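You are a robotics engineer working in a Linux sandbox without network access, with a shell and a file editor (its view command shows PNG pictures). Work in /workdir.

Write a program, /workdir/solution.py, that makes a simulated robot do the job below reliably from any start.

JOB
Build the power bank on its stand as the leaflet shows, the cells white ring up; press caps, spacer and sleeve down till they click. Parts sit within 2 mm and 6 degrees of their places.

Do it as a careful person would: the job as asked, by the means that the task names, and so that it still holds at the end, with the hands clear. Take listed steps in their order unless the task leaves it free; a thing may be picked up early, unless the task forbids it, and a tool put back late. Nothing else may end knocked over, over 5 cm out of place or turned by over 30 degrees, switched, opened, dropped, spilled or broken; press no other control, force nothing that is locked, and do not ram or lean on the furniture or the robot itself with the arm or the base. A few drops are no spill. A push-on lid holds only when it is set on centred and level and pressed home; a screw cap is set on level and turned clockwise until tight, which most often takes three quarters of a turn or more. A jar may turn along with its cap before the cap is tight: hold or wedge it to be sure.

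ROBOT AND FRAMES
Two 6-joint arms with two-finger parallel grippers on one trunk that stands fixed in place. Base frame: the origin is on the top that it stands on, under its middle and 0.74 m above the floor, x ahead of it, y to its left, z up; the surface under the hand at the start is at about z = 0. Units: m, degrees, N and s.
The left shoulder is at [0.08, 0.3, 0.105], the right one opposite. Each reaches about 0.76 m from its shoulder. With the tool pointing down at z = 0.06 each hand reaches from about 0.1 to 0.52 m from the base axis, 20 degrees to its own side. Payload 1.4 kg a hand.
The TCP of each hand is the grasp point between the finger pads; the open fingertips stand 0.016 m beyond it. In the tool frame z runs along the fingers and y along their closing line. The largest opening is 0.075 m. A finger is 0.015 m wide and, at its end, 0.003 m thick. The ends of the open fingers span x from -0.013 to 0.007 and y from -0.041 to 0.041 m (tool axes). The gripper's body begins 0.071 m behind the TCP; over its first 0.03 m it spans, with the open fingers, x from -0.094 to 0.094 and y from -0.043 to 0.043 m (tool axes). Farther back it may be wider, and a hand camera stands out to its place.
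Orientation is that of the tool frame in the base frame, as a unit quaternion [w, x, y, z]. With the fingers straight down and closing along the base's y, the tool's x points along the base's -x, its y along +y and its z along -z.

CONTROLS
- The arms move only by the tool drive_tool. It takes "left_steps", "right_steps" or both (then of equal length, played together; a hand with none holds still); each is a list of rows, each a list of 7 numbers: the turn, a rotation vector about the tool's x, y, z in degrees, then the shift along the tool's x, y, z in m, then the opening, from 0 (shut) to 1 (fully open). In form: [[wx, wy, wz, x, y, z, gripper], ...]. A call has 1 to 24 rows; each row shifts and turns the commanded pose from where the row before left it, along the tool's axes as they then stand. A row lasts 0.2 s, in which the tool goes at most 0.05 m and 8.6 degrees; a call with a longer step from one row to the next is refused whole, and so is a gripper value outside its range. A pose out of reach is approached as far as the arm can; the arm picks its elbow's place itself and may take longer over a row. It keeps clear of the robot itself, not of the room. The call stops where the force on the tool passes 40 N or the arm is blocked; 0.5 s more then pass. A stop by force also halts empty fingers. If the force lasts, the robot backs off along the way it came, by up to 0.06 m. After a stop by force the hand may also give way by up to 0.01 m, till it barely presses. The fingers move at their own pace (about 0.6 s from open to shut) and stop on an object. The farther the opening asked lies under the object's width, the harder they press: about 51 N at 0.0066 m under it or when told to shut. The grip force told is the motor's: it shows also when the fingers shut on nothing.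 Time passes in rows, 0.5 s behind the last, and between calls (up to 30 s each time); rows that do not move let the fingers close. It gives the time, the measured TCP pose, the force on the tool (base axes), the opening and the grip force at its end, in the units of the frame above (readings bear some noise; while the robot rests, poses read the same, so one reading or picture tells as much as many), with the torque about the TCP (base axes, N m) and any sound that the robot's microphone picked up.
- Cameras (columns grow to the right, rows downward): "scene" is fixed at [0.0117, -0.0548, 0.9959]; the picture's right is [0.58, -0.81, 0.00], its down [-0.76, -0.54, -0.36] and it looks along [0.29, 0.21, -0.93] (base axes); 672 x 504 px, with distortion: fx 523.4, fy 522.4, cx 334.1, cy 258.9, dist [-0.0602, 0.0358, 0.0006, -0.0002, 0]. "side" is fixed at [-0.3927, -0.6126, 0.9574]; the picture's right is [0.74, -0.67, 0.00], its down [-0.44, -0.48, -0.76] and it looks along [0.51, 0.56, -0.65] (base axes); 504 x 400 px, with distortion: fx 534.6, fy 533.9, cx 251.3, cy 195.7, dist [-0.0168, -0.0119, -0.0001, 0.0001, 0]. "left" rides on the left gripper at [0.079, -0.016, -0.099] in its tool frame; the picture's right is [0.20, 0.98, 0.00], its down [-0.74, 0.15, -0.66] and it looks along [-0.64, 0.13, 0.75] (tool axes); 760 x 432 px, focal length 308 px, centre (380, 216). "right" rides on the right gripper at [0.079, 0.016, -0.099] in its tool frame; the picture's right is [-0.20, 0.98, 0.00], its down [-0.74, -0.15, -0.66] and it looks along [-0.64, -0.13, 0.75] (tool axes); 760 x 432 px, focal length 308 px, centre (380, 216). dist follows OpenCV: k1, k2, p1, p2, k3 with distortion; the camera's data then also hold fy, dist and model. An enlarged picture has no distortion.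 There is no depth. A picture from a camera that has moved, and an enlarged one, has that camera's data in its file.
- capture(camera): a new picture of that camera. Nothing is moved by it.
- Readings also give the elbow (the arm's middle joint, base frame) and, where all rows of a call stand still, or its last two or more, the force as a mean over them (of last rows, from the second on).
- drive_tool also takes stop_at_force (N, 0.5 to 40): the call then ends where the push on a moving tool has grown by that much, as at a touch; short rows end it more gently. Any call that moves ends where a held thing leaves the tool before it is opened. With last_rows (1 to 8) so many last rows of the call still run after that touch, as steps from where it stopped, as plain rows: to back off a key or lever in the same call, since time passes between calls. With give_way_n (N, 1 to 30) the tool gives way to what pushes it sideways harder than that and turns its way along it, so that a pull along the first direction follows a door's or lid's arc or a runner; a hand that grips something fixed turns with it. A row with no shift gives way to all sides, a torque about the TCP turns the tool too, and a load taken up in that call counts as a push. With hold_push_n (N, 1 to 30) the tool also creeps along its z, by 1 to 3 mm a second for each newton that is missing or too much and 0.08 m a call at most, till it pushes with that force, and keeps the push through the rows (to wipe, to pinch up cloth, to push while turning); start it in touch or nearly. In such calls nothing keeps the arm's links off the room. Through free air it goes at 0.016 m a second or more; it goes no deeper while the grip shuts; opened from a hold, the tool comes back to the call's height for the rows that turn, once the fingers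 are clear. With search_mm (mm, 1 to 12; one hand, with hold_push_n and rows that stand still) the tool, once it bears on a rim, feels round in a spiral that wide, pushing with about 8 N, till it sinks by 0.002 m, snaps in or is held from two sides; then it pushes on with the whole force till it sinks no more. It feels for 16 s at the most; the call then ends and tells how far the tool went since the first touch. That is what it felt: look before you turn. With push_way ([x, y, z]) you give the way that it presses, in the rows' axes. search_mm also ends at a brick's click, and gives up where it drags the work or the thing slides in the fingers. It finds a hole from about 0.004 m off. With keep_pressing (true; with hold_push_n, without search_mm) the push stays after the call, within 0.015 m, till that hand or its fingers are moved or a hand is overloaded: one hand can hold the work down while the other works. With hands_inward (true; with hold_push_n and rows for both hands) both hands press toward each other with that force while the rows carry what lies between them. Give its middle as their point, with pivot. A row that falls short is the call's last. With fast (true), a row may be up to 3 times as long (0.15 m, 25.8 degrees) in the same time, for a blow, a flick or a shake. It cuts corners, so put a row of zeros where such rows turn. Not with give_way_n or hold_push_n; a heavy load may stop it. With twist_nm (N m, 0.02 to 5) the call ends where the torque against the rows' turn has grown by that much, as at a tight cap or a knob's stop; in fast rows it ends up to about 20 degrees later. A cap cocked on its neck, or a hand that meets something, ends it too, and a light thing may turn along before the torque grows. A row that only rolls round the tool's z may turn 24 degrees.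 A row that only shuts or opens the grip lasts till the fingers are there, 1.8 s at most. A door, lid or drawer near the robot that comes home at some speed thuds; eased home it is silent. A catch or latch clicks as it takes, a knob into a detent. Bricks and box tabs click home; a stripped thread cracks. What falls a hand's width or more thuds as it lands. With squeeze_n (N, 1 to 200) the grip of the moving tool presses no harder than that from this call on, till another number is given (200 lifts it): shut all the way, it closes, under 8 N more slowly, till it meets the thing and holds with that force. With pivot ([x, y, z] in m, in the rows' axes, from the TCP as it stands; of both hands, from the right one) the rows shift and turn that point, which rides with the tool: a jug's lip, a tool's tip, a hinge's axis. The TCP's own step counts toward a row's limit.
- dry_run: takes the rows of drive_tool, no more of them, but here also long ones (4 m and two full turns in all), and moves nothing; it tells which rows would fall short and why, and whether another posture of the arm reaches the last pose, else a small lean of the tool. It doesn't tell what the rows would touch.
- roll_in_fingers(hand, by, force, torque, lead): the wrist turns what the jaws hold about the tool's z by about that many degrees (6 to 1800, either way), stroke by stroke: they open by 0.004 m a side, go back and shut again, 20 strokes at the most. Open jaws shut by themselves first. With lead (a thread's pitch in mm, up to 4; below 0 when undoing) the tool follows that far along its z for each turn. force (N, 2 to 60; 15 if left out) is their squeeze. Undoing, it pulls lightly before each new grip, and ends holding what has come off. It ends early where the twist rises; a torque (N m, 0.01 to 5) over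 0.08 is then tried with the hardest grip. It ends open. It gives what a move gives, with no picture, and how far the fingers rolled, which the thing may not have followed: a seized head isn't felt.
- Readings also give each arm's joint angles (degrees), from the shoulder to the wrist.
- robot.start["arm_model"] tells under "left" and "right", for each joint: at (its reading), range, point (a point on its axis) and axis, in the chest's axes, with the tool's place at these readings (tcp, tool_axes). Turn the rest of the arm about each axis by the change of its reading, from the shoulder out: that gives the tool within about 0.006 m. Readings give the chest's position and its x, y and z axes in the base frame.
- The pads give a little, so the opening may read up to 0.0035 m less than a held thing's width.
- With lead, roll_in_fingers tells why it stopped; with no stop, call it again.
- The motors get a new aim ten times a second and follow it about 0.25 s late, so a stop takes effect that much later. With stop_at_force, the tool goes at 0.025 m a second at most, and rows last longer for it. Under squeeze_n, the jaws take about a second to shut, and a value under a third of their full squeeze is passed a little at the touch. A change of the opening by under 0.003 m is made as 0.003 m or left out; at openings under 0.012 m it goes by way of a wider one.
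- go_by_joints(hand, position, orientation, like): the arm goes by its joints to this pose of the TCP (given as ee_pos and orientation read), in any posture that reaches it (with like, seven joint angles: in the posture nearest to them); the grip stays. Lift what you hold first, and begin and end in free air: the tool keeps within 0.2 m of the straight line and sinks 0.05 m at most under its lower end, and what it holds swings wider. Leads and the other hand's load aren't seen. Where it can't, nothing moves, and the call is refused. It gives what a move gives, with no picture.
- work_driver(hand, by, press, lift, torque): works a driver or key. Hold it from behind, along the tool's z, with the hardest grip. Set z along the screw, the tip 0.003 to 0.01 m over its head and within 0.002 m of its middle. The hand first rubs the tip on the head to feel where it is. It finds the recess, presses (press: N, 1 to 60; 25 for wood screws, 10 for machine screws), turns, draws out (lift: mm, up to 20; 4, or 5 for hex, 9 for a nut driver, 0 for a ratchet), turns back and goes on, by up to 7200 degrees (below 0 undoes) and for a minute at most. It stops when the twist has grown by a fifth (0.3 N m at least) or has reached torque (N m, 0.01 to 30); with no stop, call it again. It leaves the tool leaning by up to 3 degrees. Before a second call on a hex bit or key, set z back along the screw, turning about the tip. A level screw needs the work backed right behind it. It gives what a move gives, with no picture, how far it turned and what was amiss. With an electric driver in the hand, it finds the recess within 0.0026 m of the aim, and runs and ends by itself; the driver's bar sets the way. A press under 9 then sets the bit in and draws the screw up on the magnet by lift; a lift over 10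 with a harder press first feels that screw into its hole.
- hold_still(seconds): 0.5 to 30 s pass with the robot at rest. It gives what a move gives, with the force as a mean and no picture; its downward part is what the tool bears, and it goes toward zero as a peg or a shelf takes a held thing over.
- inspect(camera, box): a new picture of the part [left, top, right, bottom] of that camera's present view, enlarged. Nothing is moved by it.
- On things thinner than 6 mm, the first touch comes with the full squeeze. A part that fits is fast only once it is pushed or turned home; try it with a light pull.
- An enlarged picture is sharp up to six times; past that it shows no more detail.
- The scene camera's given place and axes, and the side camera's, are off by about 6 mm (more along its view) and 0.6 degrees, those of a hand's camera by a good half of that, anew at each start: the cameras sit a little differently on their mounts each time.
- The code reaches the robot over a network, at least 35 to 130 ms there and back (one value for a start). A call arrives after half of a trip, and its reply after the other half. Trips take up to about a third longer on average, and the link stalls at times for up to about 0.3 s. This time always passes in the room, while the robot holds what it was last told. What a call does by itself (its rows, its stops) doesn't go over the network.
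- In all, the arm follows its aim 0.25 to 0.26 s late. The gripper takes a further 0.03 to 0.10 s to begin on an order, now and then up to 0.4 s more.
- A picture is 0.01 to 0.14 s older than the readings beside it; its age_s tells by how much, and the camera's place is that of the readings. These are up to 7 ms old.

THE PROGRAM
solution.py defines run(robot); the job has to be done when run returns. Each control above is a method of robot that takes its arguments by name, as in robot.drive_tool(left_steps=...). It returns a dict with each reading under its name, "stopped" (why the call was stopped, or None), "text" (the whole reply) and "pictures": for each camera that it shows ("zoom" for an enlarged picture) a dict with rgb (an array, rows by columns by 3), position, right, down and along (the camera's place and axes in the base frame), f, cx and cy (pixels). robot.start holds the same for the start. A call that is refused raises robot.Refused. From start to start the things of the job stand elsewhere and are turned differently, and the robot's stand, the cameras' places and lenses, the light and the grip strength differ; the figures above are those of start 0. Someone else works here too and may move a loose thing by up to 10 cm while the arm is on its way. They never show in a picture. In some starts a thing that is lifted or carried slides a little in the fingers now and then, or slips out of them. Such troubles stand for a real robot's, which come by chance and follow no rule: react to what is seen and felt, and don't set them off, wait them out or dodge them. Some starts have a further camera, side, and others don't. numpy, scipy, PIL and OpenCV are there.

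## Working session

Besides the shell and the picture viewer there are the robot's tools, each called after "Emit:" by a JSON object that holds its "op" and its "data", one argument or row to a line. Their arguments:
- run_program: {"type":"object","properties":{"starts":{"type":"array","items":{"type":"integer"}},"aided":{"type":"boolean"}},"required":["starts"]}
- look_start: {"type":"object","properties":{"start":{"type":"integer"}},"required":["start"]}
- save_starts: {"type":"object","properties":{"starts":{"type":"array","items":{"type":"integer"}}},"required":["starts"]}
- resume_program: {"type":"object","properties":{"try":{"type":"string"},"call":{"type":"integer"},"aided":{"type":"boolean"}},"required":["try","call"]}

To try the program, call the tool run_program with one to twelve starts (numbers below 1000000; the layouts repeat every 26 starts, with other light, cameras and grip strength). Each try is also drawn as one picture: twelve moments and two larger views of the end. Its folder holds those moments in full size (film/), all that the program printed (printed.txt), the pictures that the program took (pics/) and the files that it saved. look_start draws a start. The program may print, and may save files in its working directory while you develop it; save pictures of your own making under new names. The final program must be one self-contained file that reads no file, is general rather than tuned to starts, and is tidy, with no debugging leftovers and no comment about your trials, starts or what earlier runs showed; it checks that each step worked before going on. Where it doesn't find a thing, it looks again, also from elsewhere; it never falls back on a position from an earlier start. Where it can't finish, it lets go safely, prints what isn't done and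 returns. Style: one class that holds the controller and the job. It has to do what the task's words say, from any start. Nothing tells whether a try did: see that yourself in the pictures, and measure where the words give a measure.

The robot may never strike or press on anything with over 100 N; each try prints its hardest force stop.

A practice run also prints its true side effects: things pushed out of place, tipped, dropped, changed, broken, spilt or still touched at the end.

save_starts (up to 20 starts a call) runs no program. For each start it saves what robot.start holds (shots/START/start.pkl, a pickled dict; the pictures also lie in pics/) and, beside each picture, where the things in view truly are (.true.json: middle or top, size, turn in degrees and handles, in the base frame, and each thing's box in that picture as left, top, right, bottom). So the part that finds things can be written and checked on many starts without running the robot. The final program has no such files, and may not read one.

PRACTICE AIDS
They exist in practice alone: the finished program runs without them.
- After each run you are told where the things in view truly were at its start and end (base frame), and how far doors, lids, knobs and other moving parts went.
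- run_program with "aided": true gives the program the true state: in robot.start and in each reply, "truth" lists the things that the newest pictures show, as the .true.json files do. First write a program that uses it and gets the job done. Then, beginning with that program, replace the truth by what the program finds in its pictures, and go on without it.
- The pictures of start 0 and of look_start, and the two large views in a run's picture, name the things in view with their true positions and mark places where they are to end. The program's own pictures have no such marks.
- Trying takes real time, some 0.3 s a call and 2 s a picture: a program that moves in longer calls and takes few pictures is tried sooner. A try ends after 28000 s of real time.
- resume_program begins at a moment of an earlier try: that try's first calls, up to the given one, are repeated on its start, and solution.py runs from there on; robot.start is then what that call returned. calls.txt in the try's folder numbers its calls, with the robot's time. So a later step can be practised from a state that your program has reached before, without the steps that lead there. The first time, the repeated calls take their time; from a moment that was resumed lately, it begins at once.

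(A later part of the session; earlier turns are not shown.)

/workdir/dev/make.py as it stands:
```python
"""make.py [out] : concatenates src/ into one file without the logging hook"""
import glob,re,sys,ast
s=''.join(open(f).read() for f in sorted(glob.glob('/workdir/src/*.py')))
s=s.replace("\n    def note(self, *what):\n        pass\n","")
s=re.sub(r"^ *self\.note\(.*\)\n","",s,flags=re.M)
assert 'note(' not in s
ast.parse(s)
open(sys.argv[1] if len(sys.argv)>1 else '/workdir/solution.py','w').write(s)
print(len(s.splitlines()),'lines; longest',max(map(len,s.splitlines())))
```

Emit:
{"op": "run_program", "data": {
  "starts": [230,232,167,161,134,128,197,223,158,171,225,235],
  "aided": true
}}

```text
start 230: the program ran to its end; ended at 917 s after 597 calls; force stops 0; side effects: none; picture: runs/075_start230/film.png
truly, at the start (base frame, m): steel assembly stand middle [0.206, 0.341, 0.009], turned 94.0 degrees; copper contact plate middle [0.3, 0.552, 0.015], turned -76.0 degrees; purple round cell middle [0.312, 0.286, 0.033], turned -157.0 degrees; purple round cell middle [0.484, 0.066, 0.033], turned 85.0 degrees; purple round cell middle [0.26, 0.212, 0.033], turned -64.0 degrees; purple round cell middle [0.418, 0.43, 0.033], turned -82.0 degrees; purple round cell middle [0.431, 0.266, 0.033], turned 24.0 degrees; red cell bridge middle [0.075, 0.55, 0.008], turned 67.0 degrees; green charger board middle [0.408, 0.578, 0.018], turned -76.0 degrees; black foot cap middle [0.245, 0.539, 0.018], turned -76.0 degrees; white cell spacer middle [0.266, 0.096, 0.011], turned -53.0 degrees; blue metal sleeve middle [0.348, 0.381, 0.015], turned -90.0 degrees; grey top cap middle [0.042, 0.145, 0.004], turned -10.0 degrees; orange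 dust cap middle [0.087, 0.031, 0.005], turned 30.0 degrees; orange dust cap middle [0.204, -0.008, 0.005], turned -148.0 degrees; teal phone back middle [0.324, -0.19, 0.031], turned -90.0 degrees
truly, at the end (base frame, m): steel assembly stand middle [0.206, 0.341, 0.009], turned 94.0 degrees; copper contact plate middle [0.206, 0.341, 0.021], turned -86.0 degrees; purple round cell middle [0.204, 0.383, 0.055], turned -58.0 degrees; purple round cell middle [0.209, 0.299, 0.055], turned 91.0 degrees; purple round cell middle [0.205, 0.362, 0.055], turned 148.0 degrees; purple round cell middle [0.208, 0.32, 0.055], turned -113.0 degrees; purple round cell middle [0.206, 0.341, 0.055], turned 23.0 degrees; red cell bridge middle [0.206, 0.341, 0.087], turned 94.0 degrees; green charger board middle [0.206, 0.341, 0.095], turned 94.0 degrees; black foot cap middle [0.206, 0.341, 0.019], turned -86.0 degrees; white cell spacer middle [0.206, 0.341, 0.032], turned 94.0 degrees; blue metal sleeve middle [0.206, 0.341, 0.062], turned 94.0 degrees; grey top cap middle [0.206, 0.341, 0.105], turned 94.0 degrees; orange dust cap middle [0.208, 0.315, 0.108], turned -86.0 degrees; orange dust cap middle [0.204, 0.367, 0.108], turned -86.0 degrees; long parts board middle [0.327, 0.559, 0.007], turned -76.0 degrees
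All parts are fitted.

start 232: the program ran to its end; ended at 1068 s after 662 calls; force stops 0; side effects: none; picture: runs/075_start232/film.png
truly, at the start (base frame, m): steel assembly stand middle [0.404, 0.04, 0.009], turned 24.0 degrees; copper contact plate middle [0.295, 0.282, 0.015], turned -90.0 degrees; purple round cell middle [0.411, -0.31, 0.033], turned -80.0 degrees; purple round cell middle [0.262, 0.126, 0.033], turned -52.0 degrees; purple round cell middle [0.484, -0.252, 0.033], turned -3.0 degrees; purple round cell middle [0.286, -0.207, 0.033], turned -118.0 degrees; purple round cell middle [0.212, -0.057, 0.033], turned 90.0 degrees; red cell bridge middle [0.157, 0.112, 0.008], turned -149.0 degrees; green charger board middle [0.407, 0.283, 0.018], turned -90.0 degrees; black foot cap middle [0.239, 0.282, 0.018], turned -90.0 degrees; white cell spacer middle [0.179, -0.246, 0.011], turned 169.0 degrees; blue metal sleeve middle [0.441, -0.136, 0.043], turned -93.0 degrees; grey top cap middle [0.226, -0.005, 0.004], turned 171.0 degrees; orange dust cap middle [0.189, -0.316, 0.005], turned -86.0 degrees; orange dust cap middle [0.274, -0.067, 0.005], turned 21.0 degrees; long parts board middle [0.323, 0.283, 0.007], turned -90.0 degrees
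truly, at the end (base frame, m): steel assembly stand middle [0.404, 0.04, 0.009], turned 24.0 degrees; copper contact plate middle [0.404, 0.04, 0.021], turned -157.0 degrees; purple round cell middle [0.442, 0.057, 0.055], turned -131.0 degrees; purple round cell middle [0.365, 0.023, 0.055], turned -114.0 degrees; purple round cell middle [0.423, 0.048, 0.055], turned -12.0 degrees; purple round cell middle [0.385, 0.031, 0.055], turned 118.0 degrees; red cell bridge middle [0.404, 0.04, 0.087], turned -157.0 degrees; green charger board middle [0.404, 0.04, 0.095], turned -156.0 degrees; black foot cap middle [0.404, 0.04, 0.019], turned -157.0 degrees; blue metal sleeve middle [0.404, 0.04, 0.062], turned -157.0 degrees; grey top cap middle [0.404, 0.04, 0.105], turned 23.0 degrees; orange dust cap middle [0.428, 0.05, 0.108], turned -157.0 degrees; orange dust cap middle [0.38, 0.029, 0.108], turned 23.0 degrees; long parts board middle [0.323, 0.283, 0.007], turned -90.0 degrees; teal phone back middle [0.324, -0.49, 0.031], turned -90.0 degrees; new socket board middle [0.289, -0.355, 0.015], turned -90.0 degrees
dust cap: the dust cap is not where it was let go
dust cap: the dust cap was not gripped well
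All parts are fitted.

start 167: the program ran to its end; ended at 987 s after 575 calls; force stops 0; side effects: none; picture: runs/075_start167/film.png
truly, at the start (base frame, m): steel assembly stand middle [0.307, 0.039, 0.009], turned -77.0 degrees; copper contact plate middle [0.314, 0.237, 0.015], turned -96.0 degrees; purple round cell middle [0.444, 0.08, 0.033], turned -127.0 degrees; purple round cell middle [0.296, -0.225, 0.033], turned 2.0 degrees; purple round cell middle [0.415, 0.005, 0.033], turned 12.0 degrees; purple round cell middle [0.434, -0.038, 0.033], turned -55.0 degrees; purple round cell middle [0.216, 0.029, 0.033], turned -154.0 degrees; red cell bridge middle [0.14, 0.122, 0.008], turned 100.0 degrees; green charger board middle [0.426, 0.226, 0.018], turned -96.0 degrees; black foot cap middle [0.258, 0.242, 0.018], turned -96.0 degrees; white cell spacer middle [0.302, -0.145, 0.011], turned -89.0 degrees; blue metal sleeve middle [0.474, -0.193, 0.015], turned -30.0 degrees; grey top cap middle [0.172, -0.197, 0.004], turned 101.0 degrees; orange dust cap middle [0.228, -0.272, 0.005], turned -16.0 degrees; orange dust cap middle [0.139, 0.038, 0.005], turned 136.0 degrees; long parts board middle [0.342, 0.234, 0.007], turned -96.0 degrees
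truly, at the end (base frame, m): steel assembly stand middle [0.307, 0.039, 0.009], turned -77.0 degrees; copper contact plate middle [0.307, 0.039, 0.021], turned 103.0 degrees; purple round cell middle [0.312, 0.019, 0.055], turned -179.0 degrees; purple round cell middle [0.298, 0.08, 0.055], turned 14.0 degrees; purple round cell middle [0.307, 0.039, 0.055], turned 85.0 degrees; purple round cell middle [0.302, 0.06, 0.055], turned -87.0 degrees; purple round cell middle [0.316, -0.002, 0.055], turned 114.0 degrees; red cell bridge middle [0.307, 0.039, 0.087], turned 103.0 degrees; green charger board middle [0.307, 0.039, 0.095], turned 103.0 degrees; black foot cap middle [0.307, 0.039, 0.019], turned 103.0 degrees; white cell spacer middle [0.307, 0.039, 0.032], turned -77.0 degrees; blue metal sleeve middle [0.307, 0.039, 0.062], turned 103.0 degrees; grey top cap middle [0.307, 0.039, 0.105], turned 103.0 degrees; orange dust cap middle [0.313, 0.014, 0.108], turned -77.0 degrees; orange dust cap middle [0.301, 0.064, 0.108], turned 103.0 degrees; long parts board middle [0.342, 0.234, 0.007], turned -96.0 degrees
dust cap: the right arm was stopped: stopped in row 15 (right hand): the held thing left the tool; the commanded pose is now the measured one
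All parts are fitted.

start 161: the program ran to its end; ended at 1006 s after 623 calls; force stops 0; side effects: none; picture: runs/075_start161/film.png
truly, at the start (base frame, m): steel assembly stand middle [0.318, 0.335, 0.009], turned -91.0 degrees; copper contact plate middle [0.286, 0.569, 0.015], turned -87.0 degrees; purple round cell middle [0.171, 0.199, 0.033], turned -99.0 degrees; purple round cell middle [0.305, 0.218, 0.033], turned 109.0 degrees; purple round cell middle [0.231, 0.149, 0.033], turned 70.0 degrees; purple round cell middle [0.312, 0.041, 0.033], turned 33.0 degrees; purple round cell middle [0.438, 0.341, 0.033], turned -170.0 degrees; red cell bridge middle [0.097, 0.527, 0.008], turned 76.0 degrees; green charger board middle [0.397, 0.576, 0.018], turned -87.0 degrees; black foot cap middle [0.23, 0.566, 0.018], turned -87.0 degrees; white cell spacer middle [0.158, 0.018, 0.011], turned -1.0 degrees; blue metal sleeve middle [0.474, 0.081, 0.015], turned 163.0 degrees; grey top cap middle [0.167, 0.395, 0.004], turned 63.0 degrees; orange dust cap middle [0.239, 0.377, 0.005], turned -22.0 degrees; orange dust cap middle [0.123, 0.267, 0.005], turned 173.0 degrees; teal phone back middle [0.324, -0.19, 0.031], turned -90.0 degrees
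truly, at the end (base frame, m): steel assembly stand middle [0.318, 0.335, 0.009], turned -91.0 degrees; copper contact plate middle [0.318, 0.336, 0.021], turned -92.0 degrees; purple round cell middle [0.319, 0.378, 0.055], turned -44.0 degrees; purple round cell middle [0.318, 0.314, 0.055], turned 147.0 degrees; purple round cell middle [0.317, 0.293, 0.055], turned 70.0 degrees; purple round cell middle [0.318, 0.335, 0.055], turned 21.0 degrees; purple round cell middle [0.319, 0.356, 0.055], turned 28.0 degrees; red cell bridge middle [0.318, 0.336, 0.087], turned 89.0 degrees; green charger board middle [0.318, 0.336, 0.095], turned 89.0 degrees; black foot cap middle [0.318, 0.335, 0.019], turned -92.0 degrees; white cell spacer middle [0.318, 0.335, 0.032], turned 89.0 degrees; blue metal sleeve middle [0.318, 0.335, 0.062], turned -92.0 degrees; grey top cap middle [0.318, 0.335, 0.105], turned -92.0 degrees; orange dust cap middle [0.319, 0.361, 0.108], turned -92.0 degrees; orange dust cap middle [0.317, 0.309, 0.108], turned -91.0 degrees; long parts board middle [0.315, 0.571, 0.007], turned -87.0 degrees
board: the left arm was stopped: stopped in row 3 (left hand): the held thing left the tool; the commanded pose is now the measured one
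dust cap: the dust cap is not where it was
All parts are fitted.

start 134: the program ran to its end; ended at 761 s after 464 calls; force stops 0; side effects: none; picture: runs/075_start134/film.png
truly, at the start (base frame, m): steel assembly stand middle [0.28, 0.231, 0.009], turned -18.0 degrees; copper contact plate middle [0.242, 0.439, 0.015], turned -113.0 degrees; purple round cell middle [0.317, -0.061, 0.033], turned 24.0 degrees; purple round cell middle [0.257, 0.129, 0.033], turned -9.0 degrees; purple round cell middle [0.16, 0.179, 0.033], turned -43.0 degrees; purple round cell middle [0.447, -0.128, 0.033], turned 123.0 degrees; purple round cell middle [0.083, 0.127, 0.033], turned 55.0 degrees; red cell bridge middle [0.294, 0.418, 0.013], turned -113.0 degrees; green charger board middle [0.345, 0.396, 0.018], turned -113.0 degrees; black foot cap middle [0.19, 0.461, 0.018], turned -113.0 degrees; white cell spacer middle [0.438, 0.386, 0.011], turned 79.0 degrees; blue metal sleeve middle [0.439, 0.014, 0.015], turned -88.0 degrees; grey top cap middle [0.165, 0.04, 0.004], turned -46.0 degrees; orange dust cap middle [0.183, 0.124, 0.005], turned 48.0 degrees; orange dust cap middle [0.469, 0.245, 0.005], turned 119.0 degrees; teal phone back middle [0.324, -0.29, 0.031], turned -90.0 degrees
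truly, at the end (base frame, m): steel assembly stand middle [0.28, 0.231, 0.009], turned -18.0 degrees; copper contact plate middle [0.28, 0.232, 0.021], turned 162.0 degrees; purple round cell middle [0.26, 0.238, 0.055], turned 69.0 degrees; purple round cell middle [0.3, 0.225, 0.055], turned 33.0 degrees; purple round cell middle [0.28, 0.232, 0.055], turned 27.0 degrees; purple round cell middle [0.24, 0.244, 0.055], turned -67.0 degrees; purple round cell middle [0.32, 0.219, 0.055], turned 109.0 degrees; red cell bridge middle [0.28, 0.232, 0.087], turned 162.0 degrees; green charger board middle [0.28, 0.231, 0.095], turned 162.0 degrees; white cell spacer middle [0.28, 0.231, 0.032], turned -18.0 degrees; blue metal sleeve middle [0.28, 0.231, 0.062], turned -18.0 degrees; grey top cap middle [0.28, 0.231, 0.105], turned -18.0 degrees; orange dust cap middle [0.255, 0.239, 0.108], turned -18.0 degrees; orange dust cap middle [0.305, 0.224, 0.108], turned 162.0 degrees; long parts board middle [0.268, 0.428, 0.007], turned -113.0 degrees; teal phone back middle [0.324, -0.29, 0.031], turned -90.0 degrees
All parts are fitted.

start 128: the program ran to its end; ended at 1308 s after 821 calls; force stops 0; side effects: none; picture: runs/075_start128/film.png
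truly, at the start (base frame, m): steel assembly stand middle [0.404, 0.04, 0.009], turned 24.0 degrees; copper contact plate middle [0.295, 0.282, 0.015], turned -90.0 degrees; purple round cell middle [0.411, -0.31, 0.033], turned -80.0 degrees; purple round cell middle [0.262, 0.126, 0.033], turned -52.0 degrees; purple round cell middle [0.484, -0.252, 0.033], turned -3.0 degrees; purple round cell middle [0.286, -0.207, 0.033], turned -118.0 degrees; purple round cell middle [0.212, -0.057, 0.033], turned 90.0 degrees; red cell bridge middle [0.157, 0.112, 0.008], turned -149.0 degrees; green charger board middle [0.407, 0.283, 0.018], turned -90.0 degrees; black foot cap middle [0.239, 0.282, 0.018], turned -90.0 degrees; white cell spacer middle [0.179, -0.246, 0.011], turned 169.0 degrees; blue metal sleeve middle [0.441, -0.136, 0.043], turned -93.0 degrees; grey top cap middle [0.226, -0.005, 0.004], turned 171.0 degrees; orange dust cap middle [0.189, -0.316, 0.005], turned -86.0 degrees; orange dust cap middle [0.274, -0.067, 0.005], turned 21.0 degrees; long parts board middle [0.323, 0.283, 0.007], turned -90.0 degrees
truly, at the end (base frame, m): steel assembly stand middle [0.404, 0.04, 0.009], turned 24.0 degrees; copper contact plate middle [0.404, 0.039, 0.021], turned -156.0 degrees; purple round cell middle [0.442, 0.056, 0.055], turned -138.0 degrees; purple round cell middle [0.365, 0.023, 0.055], turned -45.0 degrees; purple round cell middle [0.423, 0.048, 0.055], turned 42.0 degrees; purple round cell middle [0.384, 0.031, 0.055], turned 113.0 degrees; red cell bridge middle [0.404, 0.04, 0.087], turned 23.0 degrees; green charger board middle [0.404, 0.04, 0.095], turned -157.0 degrees; black foot cap middle [0.404, 0.04, 0.019], turned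 -157.0 degrees; white cell spacer middle [0.404, 0.04, 0.032], turned 23.0 degrees; blue metal sleeve middle [0.404, 0.04, 0.062], turned -156.0 degrees; grey top cap middle [0.404, 0.04, 0.105], turned 24.0 degrees; orange dust cap middle [0.428, 0.05, 0.108], turned 24.0 degrees; orange dust cap middle [0.38, 0.029, 0.108], turned 24.0 degrees; long parts board middle [0.323, 0.283, 0.007], turned -90.0 degrees; teal phone back middle [0.324, -0.49, 0.031], turned -90.0 degrees
dust cap: the dust cap is not home
dust cap: the dust cap is not where it was
dust cap: the dust cap sits badly in the fingers
dust cap: the dust cap sits badly in the fingers
dust cap: the dust cap is not where it was
dust cap: the dust cap was not gripped well
All parts are fitted.

start 197: the program ran to its end; ended at 806 s after 530 calls; force stops 0; side effects: none; picture: runs/075_start197/film.png
truly, at the start (base frame, m): steel assembly stand middle [0.336, 0.365, 0.009], turned -88.0 degrees; copper contact plate middle [0.295, 0.535, 0.015], turned -90.0 degrees; purple round cell middle [0.249, 0.339, 0.033], turned -53.0 degrees; purple round cell middle [0.419, 0.155, 0.033], turned 44.0 degrees; purple round cell middle [0.213, 0.297, 0.033], turned -76.0 degrees; purple round cell middle [0.417, 0.345, 0.033], turned 153.0 degrees; purple round cell middle [0.179, 0.137, 0.033], turned -27.0 degrees; red cell bridge middle [0.087, 0.548, 0.008], turned -58.0 degrees; green charger board middle [0.407, 0.535, 0.018], turned -90.0 degrees; black foot cap middle [0.239, 0.535, 0.018], turned -90.0 degrees; white cell spacer middle [0.15, 0.221, 0.011], turned 16.0 degrees; blue metal sleeve middle [0.446, 0.042, 0.015], turned -91.0 degrees; grey top cap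 middle [0.176, 0.408, 0.004], turned 170.0 degrees; orange dust cap middle [0.448, 0.254, 0.005], turned 22.0 degrees; orange dust cap middle [0.289, 0.142, 0.005], turned 78.0 degrees; teal phone back middle [0.324, -0.19, 0.031], turned -90.0 degrees
truly, at the end (base frame, m): steel assembly stand middle [0.336, 0.365, 0.009], turned -88.0 degrees; purple round cell middle [0.337, 0.323, 0.055], turned -36.0 degrees; purple round cell middle [0.334, 0.407, 0.055], turned -111.0 degrees; purple round cell middle [0.336, 0.365, 0.055], turned -61.0 degrees; purple round cell middle [0.335, 0.386, 0.055], turned 29.0 degrees; purple round cell middle [0.336, 0.344, 0.055], turned 51.0 degrees; red cell bridge middle [0.336, 0.365, 0.087], turned -88.0 degrees; green charger board middle [0.336, 0.365, 0.095], turned -88.0 degrees; black foot cap middle [0.336, 0.365, 0.019], turned -88.0 degrees; white cell spacer middle [0.336, 0.365, 0.032], turned 92.0 degrees; blue metal sleeve middle [0.336, 0.365, 0.062], turned 92.0 degrees; grey top cap middle [0.336, 0.365, 0.105], turned 92.0 degrees; orange dust cap middle [0.337, 0.339, 0.108], turned 92.0 degrees; orange dust cap middle [0.335, 0.391, 0.108], turned -88.0 degrees; black cell holder middle [0.354, 0.155, 0.008], turned -90.0 degrees; new socket board middle [0.289, -0.055, 0.015], turned -90.0 degrees
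spacer: the left arm was stopped: stopped in row 6 (left hand): the held thing left the tool; the commanded pose is now the measured one
All parts are fitted.

start 223: the program ran to its end; ended at 778 s after 533 calls; force stops 0; side effects: none; picture: runs/075_start223/film.png
truly, at the start (base frame, m): steel assembly stand middle [0.336, 0.365, 0.009], turned -88.0 degrees; copper contact plate middle [0.295, 0.535, 0.015], turned -90.0 degrees; purple round cell middle [0.249, 0.339, 0.033], turned -53.0 degrees; purple round cell middle [0.419, 0.155, 0.033], turned 44.0 degrees; purple round cell middle [0.213, 0.297, 0.033], turned -76.0 degrees; purple round cell middle [0.417, 0.345, 0.033], turned 153.0 degrees; purple round cell middle [0.179, 0.137, 0.033], turned -27.0 degrees; red cell bridge middle [0.087, 0.548, 0.008], turned -58.0 degrees; green charger board middle [0.407, 0.535, 0.018], turned -90.0 degrees; black foot cap middle [0.239, 0.535, 0.018], turned -90.0 degrees; white cell spacer middle [0.15, 0.221, 0.011], turned 16.0 degrees; blue metal sleeve middle [0.446, 0.042, 0.015], turned -91.0 degrees; grey top cap middle [0.176, 0.408, 0.004], turned 170.0 degrees; orange dust cap middle [0.448, 0.254, 0.005], turned 22.0 degrees; orange dust cap middle [0.289, 0.142, 0.005], turned 78.0 degrees; teal phone back middle [0.324, -0.19, 0.031], turned -90.0 degrees
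truly, at the end (base frame, m): steel assembly stand middle [0.336, 0.365, 0.009], turned -88.0 degrees; copper contact plate middle [0.336, 0.365, 0.021], turned -89.0 degrees; purple round cell middle [0.336, 0.344, 0.055], turned -84.0 degrees; purple round cell middle [0.334, 0.406, 0.055], turned -111.0 degrees; purple round cell middle [0.336, 0.364, 0.055], turned -89.0 degrees; purple round cell middle [0.335, 0.386, 0.055], turned 18.0 degrees; purple round cell middle [0.337, 0.323, 0.055], turned 58.0 degrees; red cell bridge middle [0.336, 0.365, 0.087], turned -88.0 degrees; green charger board middle [0.336, 0.365, 0.095], turned -88.0 degrees; black foot cap middle [0.336, 0.365, 0.019], turned -88.0 degrees; white cell spacer middle [0.336, 0.365, 0.032], turned 92.0 degrees; blue metal sleeve middle [0.336, 0.365, 0.062], turned 91.0 degrees; grey top cap middle [0.336, 0.365, 0.105], turned 91.0 degrees; orange dust cap middle [0.336, 0.339, 0.108], turned 91.0 degrees; orange dust cap middle [0.335, 0.391, 0.108], turned -88.0 degrees; black cell holder middle [0.354, 0.155, 0.008], turned -90.0 degrees
All parts are fitted.

start 158: the program ran to its end; ended at 934 s after 541 calls; force stops 0; side effects: none; picture: runs/075_start158/film.png
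truly, at the start (base frame, m): steel assembly stand middle [0.301, 0.261, 0.009], turned -92.0 degrees; copper contact plate middle [0.209, 0.465, 0.015], turned -84.0 degrees; purple round cell middle [0.212, -0.078, 0.033], turned 80.0 degrees; purple round cell middle [0.283, 0.053, 0.033], turned -93.0 degrees; purple round cell middle [0.141, 0.137, 0.033], turned -8.0 degrees; purple round cell middle [0.164, 0.002, 0.033], turned 98.0 degrees; purple round cell middle [0.126, 0.182, 0.033], turned -138.0 degrees; red cell bridge middle [0.193, 0.174, 0.008], turned -97.0 degrees; green charger board middle [0.32, 0.478, 0.018], turned -84.0 degrees; black foot cap middle [0.153, 0.459, 0.018], turned -84.0 degrees; white cell spacer middle [0.412, 0.278, 0.011], turned -64.0 degrees; blue metal sleeve middle [0.438, 0.111, 0.015], turned 113.0 degrees; grey top cap middle [0.141, 0.066, 0.004], turned 12.0 degrees; orange dust cap middle [0.531, -0.021, 0.005], turned 69.0 degrees; orange dust cap middle [0.18, 0.275, 0.005], turned 147.0 degrees; teal phone back middle [0.324, -0.29, 0.031], turned -90.0 degrees
truly, at the end (base frame, m): steel assembly stand middle [0.301, 0.261, 0.009], turned -92.0 degrees; copper contact plate middle [0.302, 0.261, 0.021], turned -93.0 degrees; purple round cell middle [0.3, 0.218, 0.055], turned 129.0 degrees; purple round cell middle [0.301, 0.261, 0.055], turned 71.0 degrees; purple round cell middle [0.303, 0.303, 0.055], turned 130.0 degrees; purple round cell middle [0.302, 0.281, 0.055], turned -109.0 degrees; purple round cell middle [0.301, 0.24, 0.055], turned -27.0 degrees; red cell bridge middle [0.301, 0.261, 0.087], turned 88.0 degrees; green charger board middle [0.301, 0.261, 0.095], turned 88.0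 degrees; white cell spacer middle [0.301, 0.261, 0.032], turned 88.0 degrees; blue metal sleeve middle [0.301, 0.261, 0.062], turned 88.0 degrees; grey top cap middle [0.301, 0.261, 0.105], turned -92.0 degrees; orange dust cap middle [0.302, 0.287, 0.108], turned 87.0 degrees; orange dust cap middle [0.3, 0.235, 0.108], turned -93.0 degrees; long parts board middle [0.237, 0.468, 0.007], turned -84.0 degrees; teal phone back middle [0.324, -0.29, 0.031], turned -90.0 degrees
All parts are fitted.

start 171: the program ran to its end; ended at 1176 s after 819 calls; force stops 0; side effects: none; picture: runs/075_start171/film.png
truly, at the start (base frame, m): steel assembly stand middle [0.336, 0.365, 0.009], turned -88.0 degrees; copper contact plate middle [0.295, 0.535, 0.015], turned -90.0 degrees; purple round cell middle [0.249, 0.339, 0.033], turned -53.0 degrees; purple round cell middle [0.419, 0.155, 0.033], turned 44.0 degrees; purple round cell middle [0.213, 0.297, 0.033], turned -76.0 degrees; purple round cell middle [0.417, 0.345, 0.033], turned 153.0 degrees; purple round cell middle [0.179, 0.137, 0.033], turned -27.0 degrees; red cell bridge middle [0.087, 0.548, 0.008], turned -58.0 degrees; green charger board middle [0.407, 0.535, 0.018], turned -90.0 degrees; black foot cap middle [0.239, 0.535, 0.018], turned -90.0 degrees; white cell spacer middle [0.15, 0.221, 0.011], turned 16.0 degrees; blue metal sleeve middle [0.446, 0.042, 0.015], turned -91.0 degrees; grey top cap middle [0.176, 0.408, 0.004], turned 170.0 degrees; orange dust cap middle [0.448, 0.254, 0.005], turned 22.0 degrees; orange dust cap middle [0.289, 0.142, 0.005], turned 78.0 degrees; teal phone back middle [0.324, -0.19, 0.031], turned -90.0 degrees
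truly, at the end (base frame, m): steel assembly stand middle [0.336, 0.365, 0.009], turned -88.0 degrees; copper contact plate middle [0.336, 0.365, 0.021], turned -88.0 degrees; purple round cell middle [0.337, 0.323, 0.055], turned -115.0 degrees; purple round cell middle [0.335, 0.407, 0.055], turned -105.0 degrees; purple round cell middle [0.335, 0.386, 0.055], turned 160.0 degrees; purple round cell middle [0.336, 0.365, 0.055], turned 168.0 degrees; purple round cell middle [0.337, 0.344, 0.055], turned 15.0 degrees; red cell bridge middle [0.336, 0.365, 0.087], turned -88.0 degrees; green charger board middle [0.336, 0.365, 0.095], turned -88.0 degrees; black foot cap middle [0.336, 0.365, 0.019], turned -88.0 degrees; white cell spacer middle [0.336, 0.365, 0.032], turned 92.0 degrees; blue metal sleeve middle [0.336, 0.365, 0.062], turned -88.0 degrees; grey top cap middle [0.336, 0.365, 0.105], turned 91.0 degrees; orange dust cap middle [0.336, 0.339, 0.108], turned 91.0 degrees; orange dust cap middle [0.335, 0.391, 0.108], turned -89.0 degrees; black cell holder middle [0.354, 0.155, 0.008], turned -90.0 degrees
cell: the left arm was stopped: stopped in row 11 (left hand): the held thing left the tool; the commanded pose is now the measured one
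cell: the cell is upside down
sleeve: the sleeve is not home
top cap: the left arm would meet the robot
top cap: the left arm was stopped: stopped in row 6 (left hand): the held thing left the tool; the commanded pose is now the measured one
top cap: a place cannot be seen from close by
All parts are fitted.

start 225: the program ran to its end; ended at 1016 s after 623 calls; force stops 0; side effects: none; picture: runs/075_start225/film.png
truly, at the start (base frame, m): steel assembly stand middle [0.316, 0.056, 0.009], turned -85.0 degrees; copper contact plate middle [0.292, 0.254, 0.015], turned -80.0 degrees; purple round cell middle [0.364, -0.271, 0.033], turned 102.0 degrees; purple round cell middle [0.215, -0.145, 0.033], turned 77.0 degrees; purple round cell middle [0.173, -0.006, 0.033], turned -48.0 degrees; purple round cell middle [0.204, -0.066, 0.033], turned 178.0 degrees; purple round cell middle [0.471, -0.191, 0.033], turned -58.0 degrees; red cell bridge middle [0.431, 0.077, 0.008], turned 57.0 degrees; green charger board middle [0.402, 0.275, 0.018], turned -80.0 degrees; black foot cap middle [0.237, 0.244, 0.018], turned -80.0 degrees; white cell spacer middle [0.109, -0.146, 0.011], turned 47.0 degrees; blue metal sleeve middle [0.428, -0.094, 0.015], turned -85.0 degrees; grey top cap middle [0.083, 0.078, 0.004], turned 81.0 degrees; orange dust cap middle [0.132, -0.053, 0.005], turned -57.0 degrees; orange dust cap middle [0.206, 0.057, 0.005], turned -15.0 degrees; long parts board middle [0.319, 0.259, 0.007], turned -80.0 degrees
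truly, at the end (base frame, m): steel assembly stand middle [0.316, 0.056, 0.009], turned -85.0 degrees; copper contact plate middle [0.316, 0.057, 0.021], turned 96.0 degrees; purple round cell middle [0.313, 0.098, 0.055], turned 94.0 degrees; purple round cell middle [0.314, 0.077, 0.055], turned -76.0 degrees; purple round cell middle [0.32, 0.015, 0.055], turned -141.0 degrees; purple round cell middle [0.318, 0.035, 0.055], turned 146.0 degrees; red cell bridge middle [0.316, 0.057, 0.087], turned 95.0 degrees; green charger board middle [0.316, 0.056, 0.095], turned 95.0 degrees; black foot cap middle [0.316, 0.056, 0.019], turned 95.0 degrees; white cell spacer middle [0.316, 0.056, 0.032], turned 95.0 degrees; blue metal sleeve middle [0.316, 0.056, 0.062], turned -85.0 degrees; grey top cap middle [0.316, 0.056, 0.105], turned 95.0 degrees; orange dust cap middle [0.319, 0.03, 0.108], turned -85.0 degrees; orange dust cap middle [0.314, 0.082, 0.108], turned -85.0 degrees; long parts board middle [0.319, 0.259, 0.007], turned -80.0 degrees; teal phone back middle [0.324, -0.49, 0.031], turned -90.0 degrees
spacer: the right arm was stopped: stopped in row 6 (right hand): the held thing left the tool; the commanded pose is now the measured one
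cell: the left arm was stopped: stopped in row 7 (left hand): the held thing left the tool; the commanded pose is now the measured one
All parts are fitted.

start 235: the program ran to its end; ended at 1167 s after 723 calls; force stops 0; side effects: none; picture: runs/075_start235/film.png
truly, at the start (base frame, m): steel assembly stand middle [0.281, 0.144, 0.009], turned 89.0 degrees; copper contact plate middle [0.244, 0.339, 0.015], turned -101.0 degrees; purple round cell middle [0.206, 0.196, 0.033], turned 35.0 degrees; purple round cell middle [0.276, -0.154, 0.033], turned -83.0 degrees; purple round cell middle [0.242, -0.079, 0.033], turned 174.0 degrees; purple round cell middle [0.368, 0.077, 0.033], turned 75.0 degrees; purple round cell middle [0.297, -0.052, 0.033], turned -24.0 degrees; red cell bridge middle [0.444, 0.143, 0.008], turned 62.0 degrees; green charger board middle [0.354, 0.319, 0.018], turned -101.0 degrees; black foot cap middle [0.189, 0.35, 0.018], turned -101.0 degrees; white cell spacer middle [0.441, -0.136, 0.011], turned -135.0 degrees; blue metal sleeve middle [0.17, -0.16, 0.015], turned 4.0 degrees; grey top cap middle [0.189, 0.002, 0.004], turned 163.0 degrees; orange dust cap middle [0.109, 0.181, 0.005], turned 170.0 degrees; orange dust cap middle [0.133, -0.069, 0.005], turned -91.0 degrees; teal phone back middle [0.324, -0.39, 0.031], turned -90.0 degrees
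truly, at the end (base frame, m): steel assembly stand middle [0.281, 0.144, 0.009], turned 89.0 degrees; copper contact plate middle [0.281, 0.143, 0.021], turned -92.0 degrees; purple round cell middle [0.28, 0.102, 0.055], turned -47.0 degrees; purple round cell middle [0.283, 0.186, 0.055], turned -113.0 degrees; purple round cell middle [0.281, 0.144, 0.055], turned -102.0 degrees; purple round cell middle [0.281, 0.123, 0.055], turned -56.0 degrees; purple round cell middle [0.282, 0.165, 0.055], turned -168.0 degrees; red cell bridge middle [0.281, 0.144, 0.087], turned 88.0 degrees; green charger board middle [0.281, 0.144, 0.095], turned 88.0 degrees; black foot cap middle [0.281, 0.144, 0.019], turned 89.0 degrees; white cell spacer middle [0.281, 0.144, 0.032], turned -92.0 degrees; blue metal sleeve middle [0.281, 0.144, 0.062], turned 88.0 degrees; grey top cap middle [0.281, 0.144, 0.105], turned 89.0 degrees; orange dust cap middle [0.282, 0.17, 0.108], turned -92.0 degrees; orange dust cap middle [0.281, 0.118, 0.108], turned 88.0 degrees; long parts board middle [0.271, 0.334, 0.007], turned -101.0 degrees
plate: the left arm was stopped: stopped in row 22 (left hand): the held thing left the tool; the commanded pose is now the measured one
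bridge: the left arm was stopped: stopped in row 8 (left hand): the held thing left the tool; the commanded pose is now the measured one
dust cap: the dust cap is not where it was
dust cap: the left arm was stopped: stopped in row 6 (left hand): the held thing left the tool; the commanded pose is now the measured one
dust cap: the left arm has no clear way
All parts are fitted.
```

```bash
cd /workdir; export OMP_NUM_THREADS=1; python3 dev/make.py; R=$(ls runs | tail -1 | cut -c1-3); echo $R; python3 dev/slant.py $R
```

```text
2739 lines; longest 120
075
36 margin mm pct [-5.  2.  7.  9. 11.]
Fz pct [13.6 17.5 21.9] rms along/across [2.12 1.01]
-5 075_start128 Fz 13.8 along 4.2 across -1.3 read 12.6 [-0.6 -0.2  2.1 -2.3  1.6 -0.1]
-0 075_start134 Fz 18.4 along -4.3 across 0.4 read 17.0 [ 0.   0.2  0.8 -0.5 -0.2 -0.3]
3 075_start158 Fz 19.4 along -4.2 across -1.6 read 21.8 [ 0.2 -0.6  1.2 -1.   0.2  0.2]
4 075_start223 Fz 17.9 along 3.5 across -1.0 read 18.6 [-0.1 -0.2  0.6 -0.6 -0.4 -0.3]
5 075_start235 Fz 15.0 along 0.0 across -1.5 read 14.8 [-0.2 -0.8  1.2 -1.2  0.1 -0.1]
6 075_start158 Fz 17.3 along 1.8 across -1.8 read 15.3 [ 0.  -0.2  0.5 -0.4 -0.2 -0.1]
6 075_start223 Fz 17.5 along 2.1 across -1.3 read 17.2 [ 0.  -0.6  1.  -0.9 -0.1 -0.1]
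7 075_start161 Fz 14.5 along 2.2 across -1.1 read 11.0 [-0.1 -0.3  0.7 -0.6 -0.3  0.1]
```

```bash
cd /workdir && cmp solution.py dev/cand_075.py && wc -l solution.py && python3 -c "import ast;ast.parse(open('solution.py').read())" && ls runs | tail -3
```

```text
2739 solution.py
075_start230
075_start232
075_start235
```

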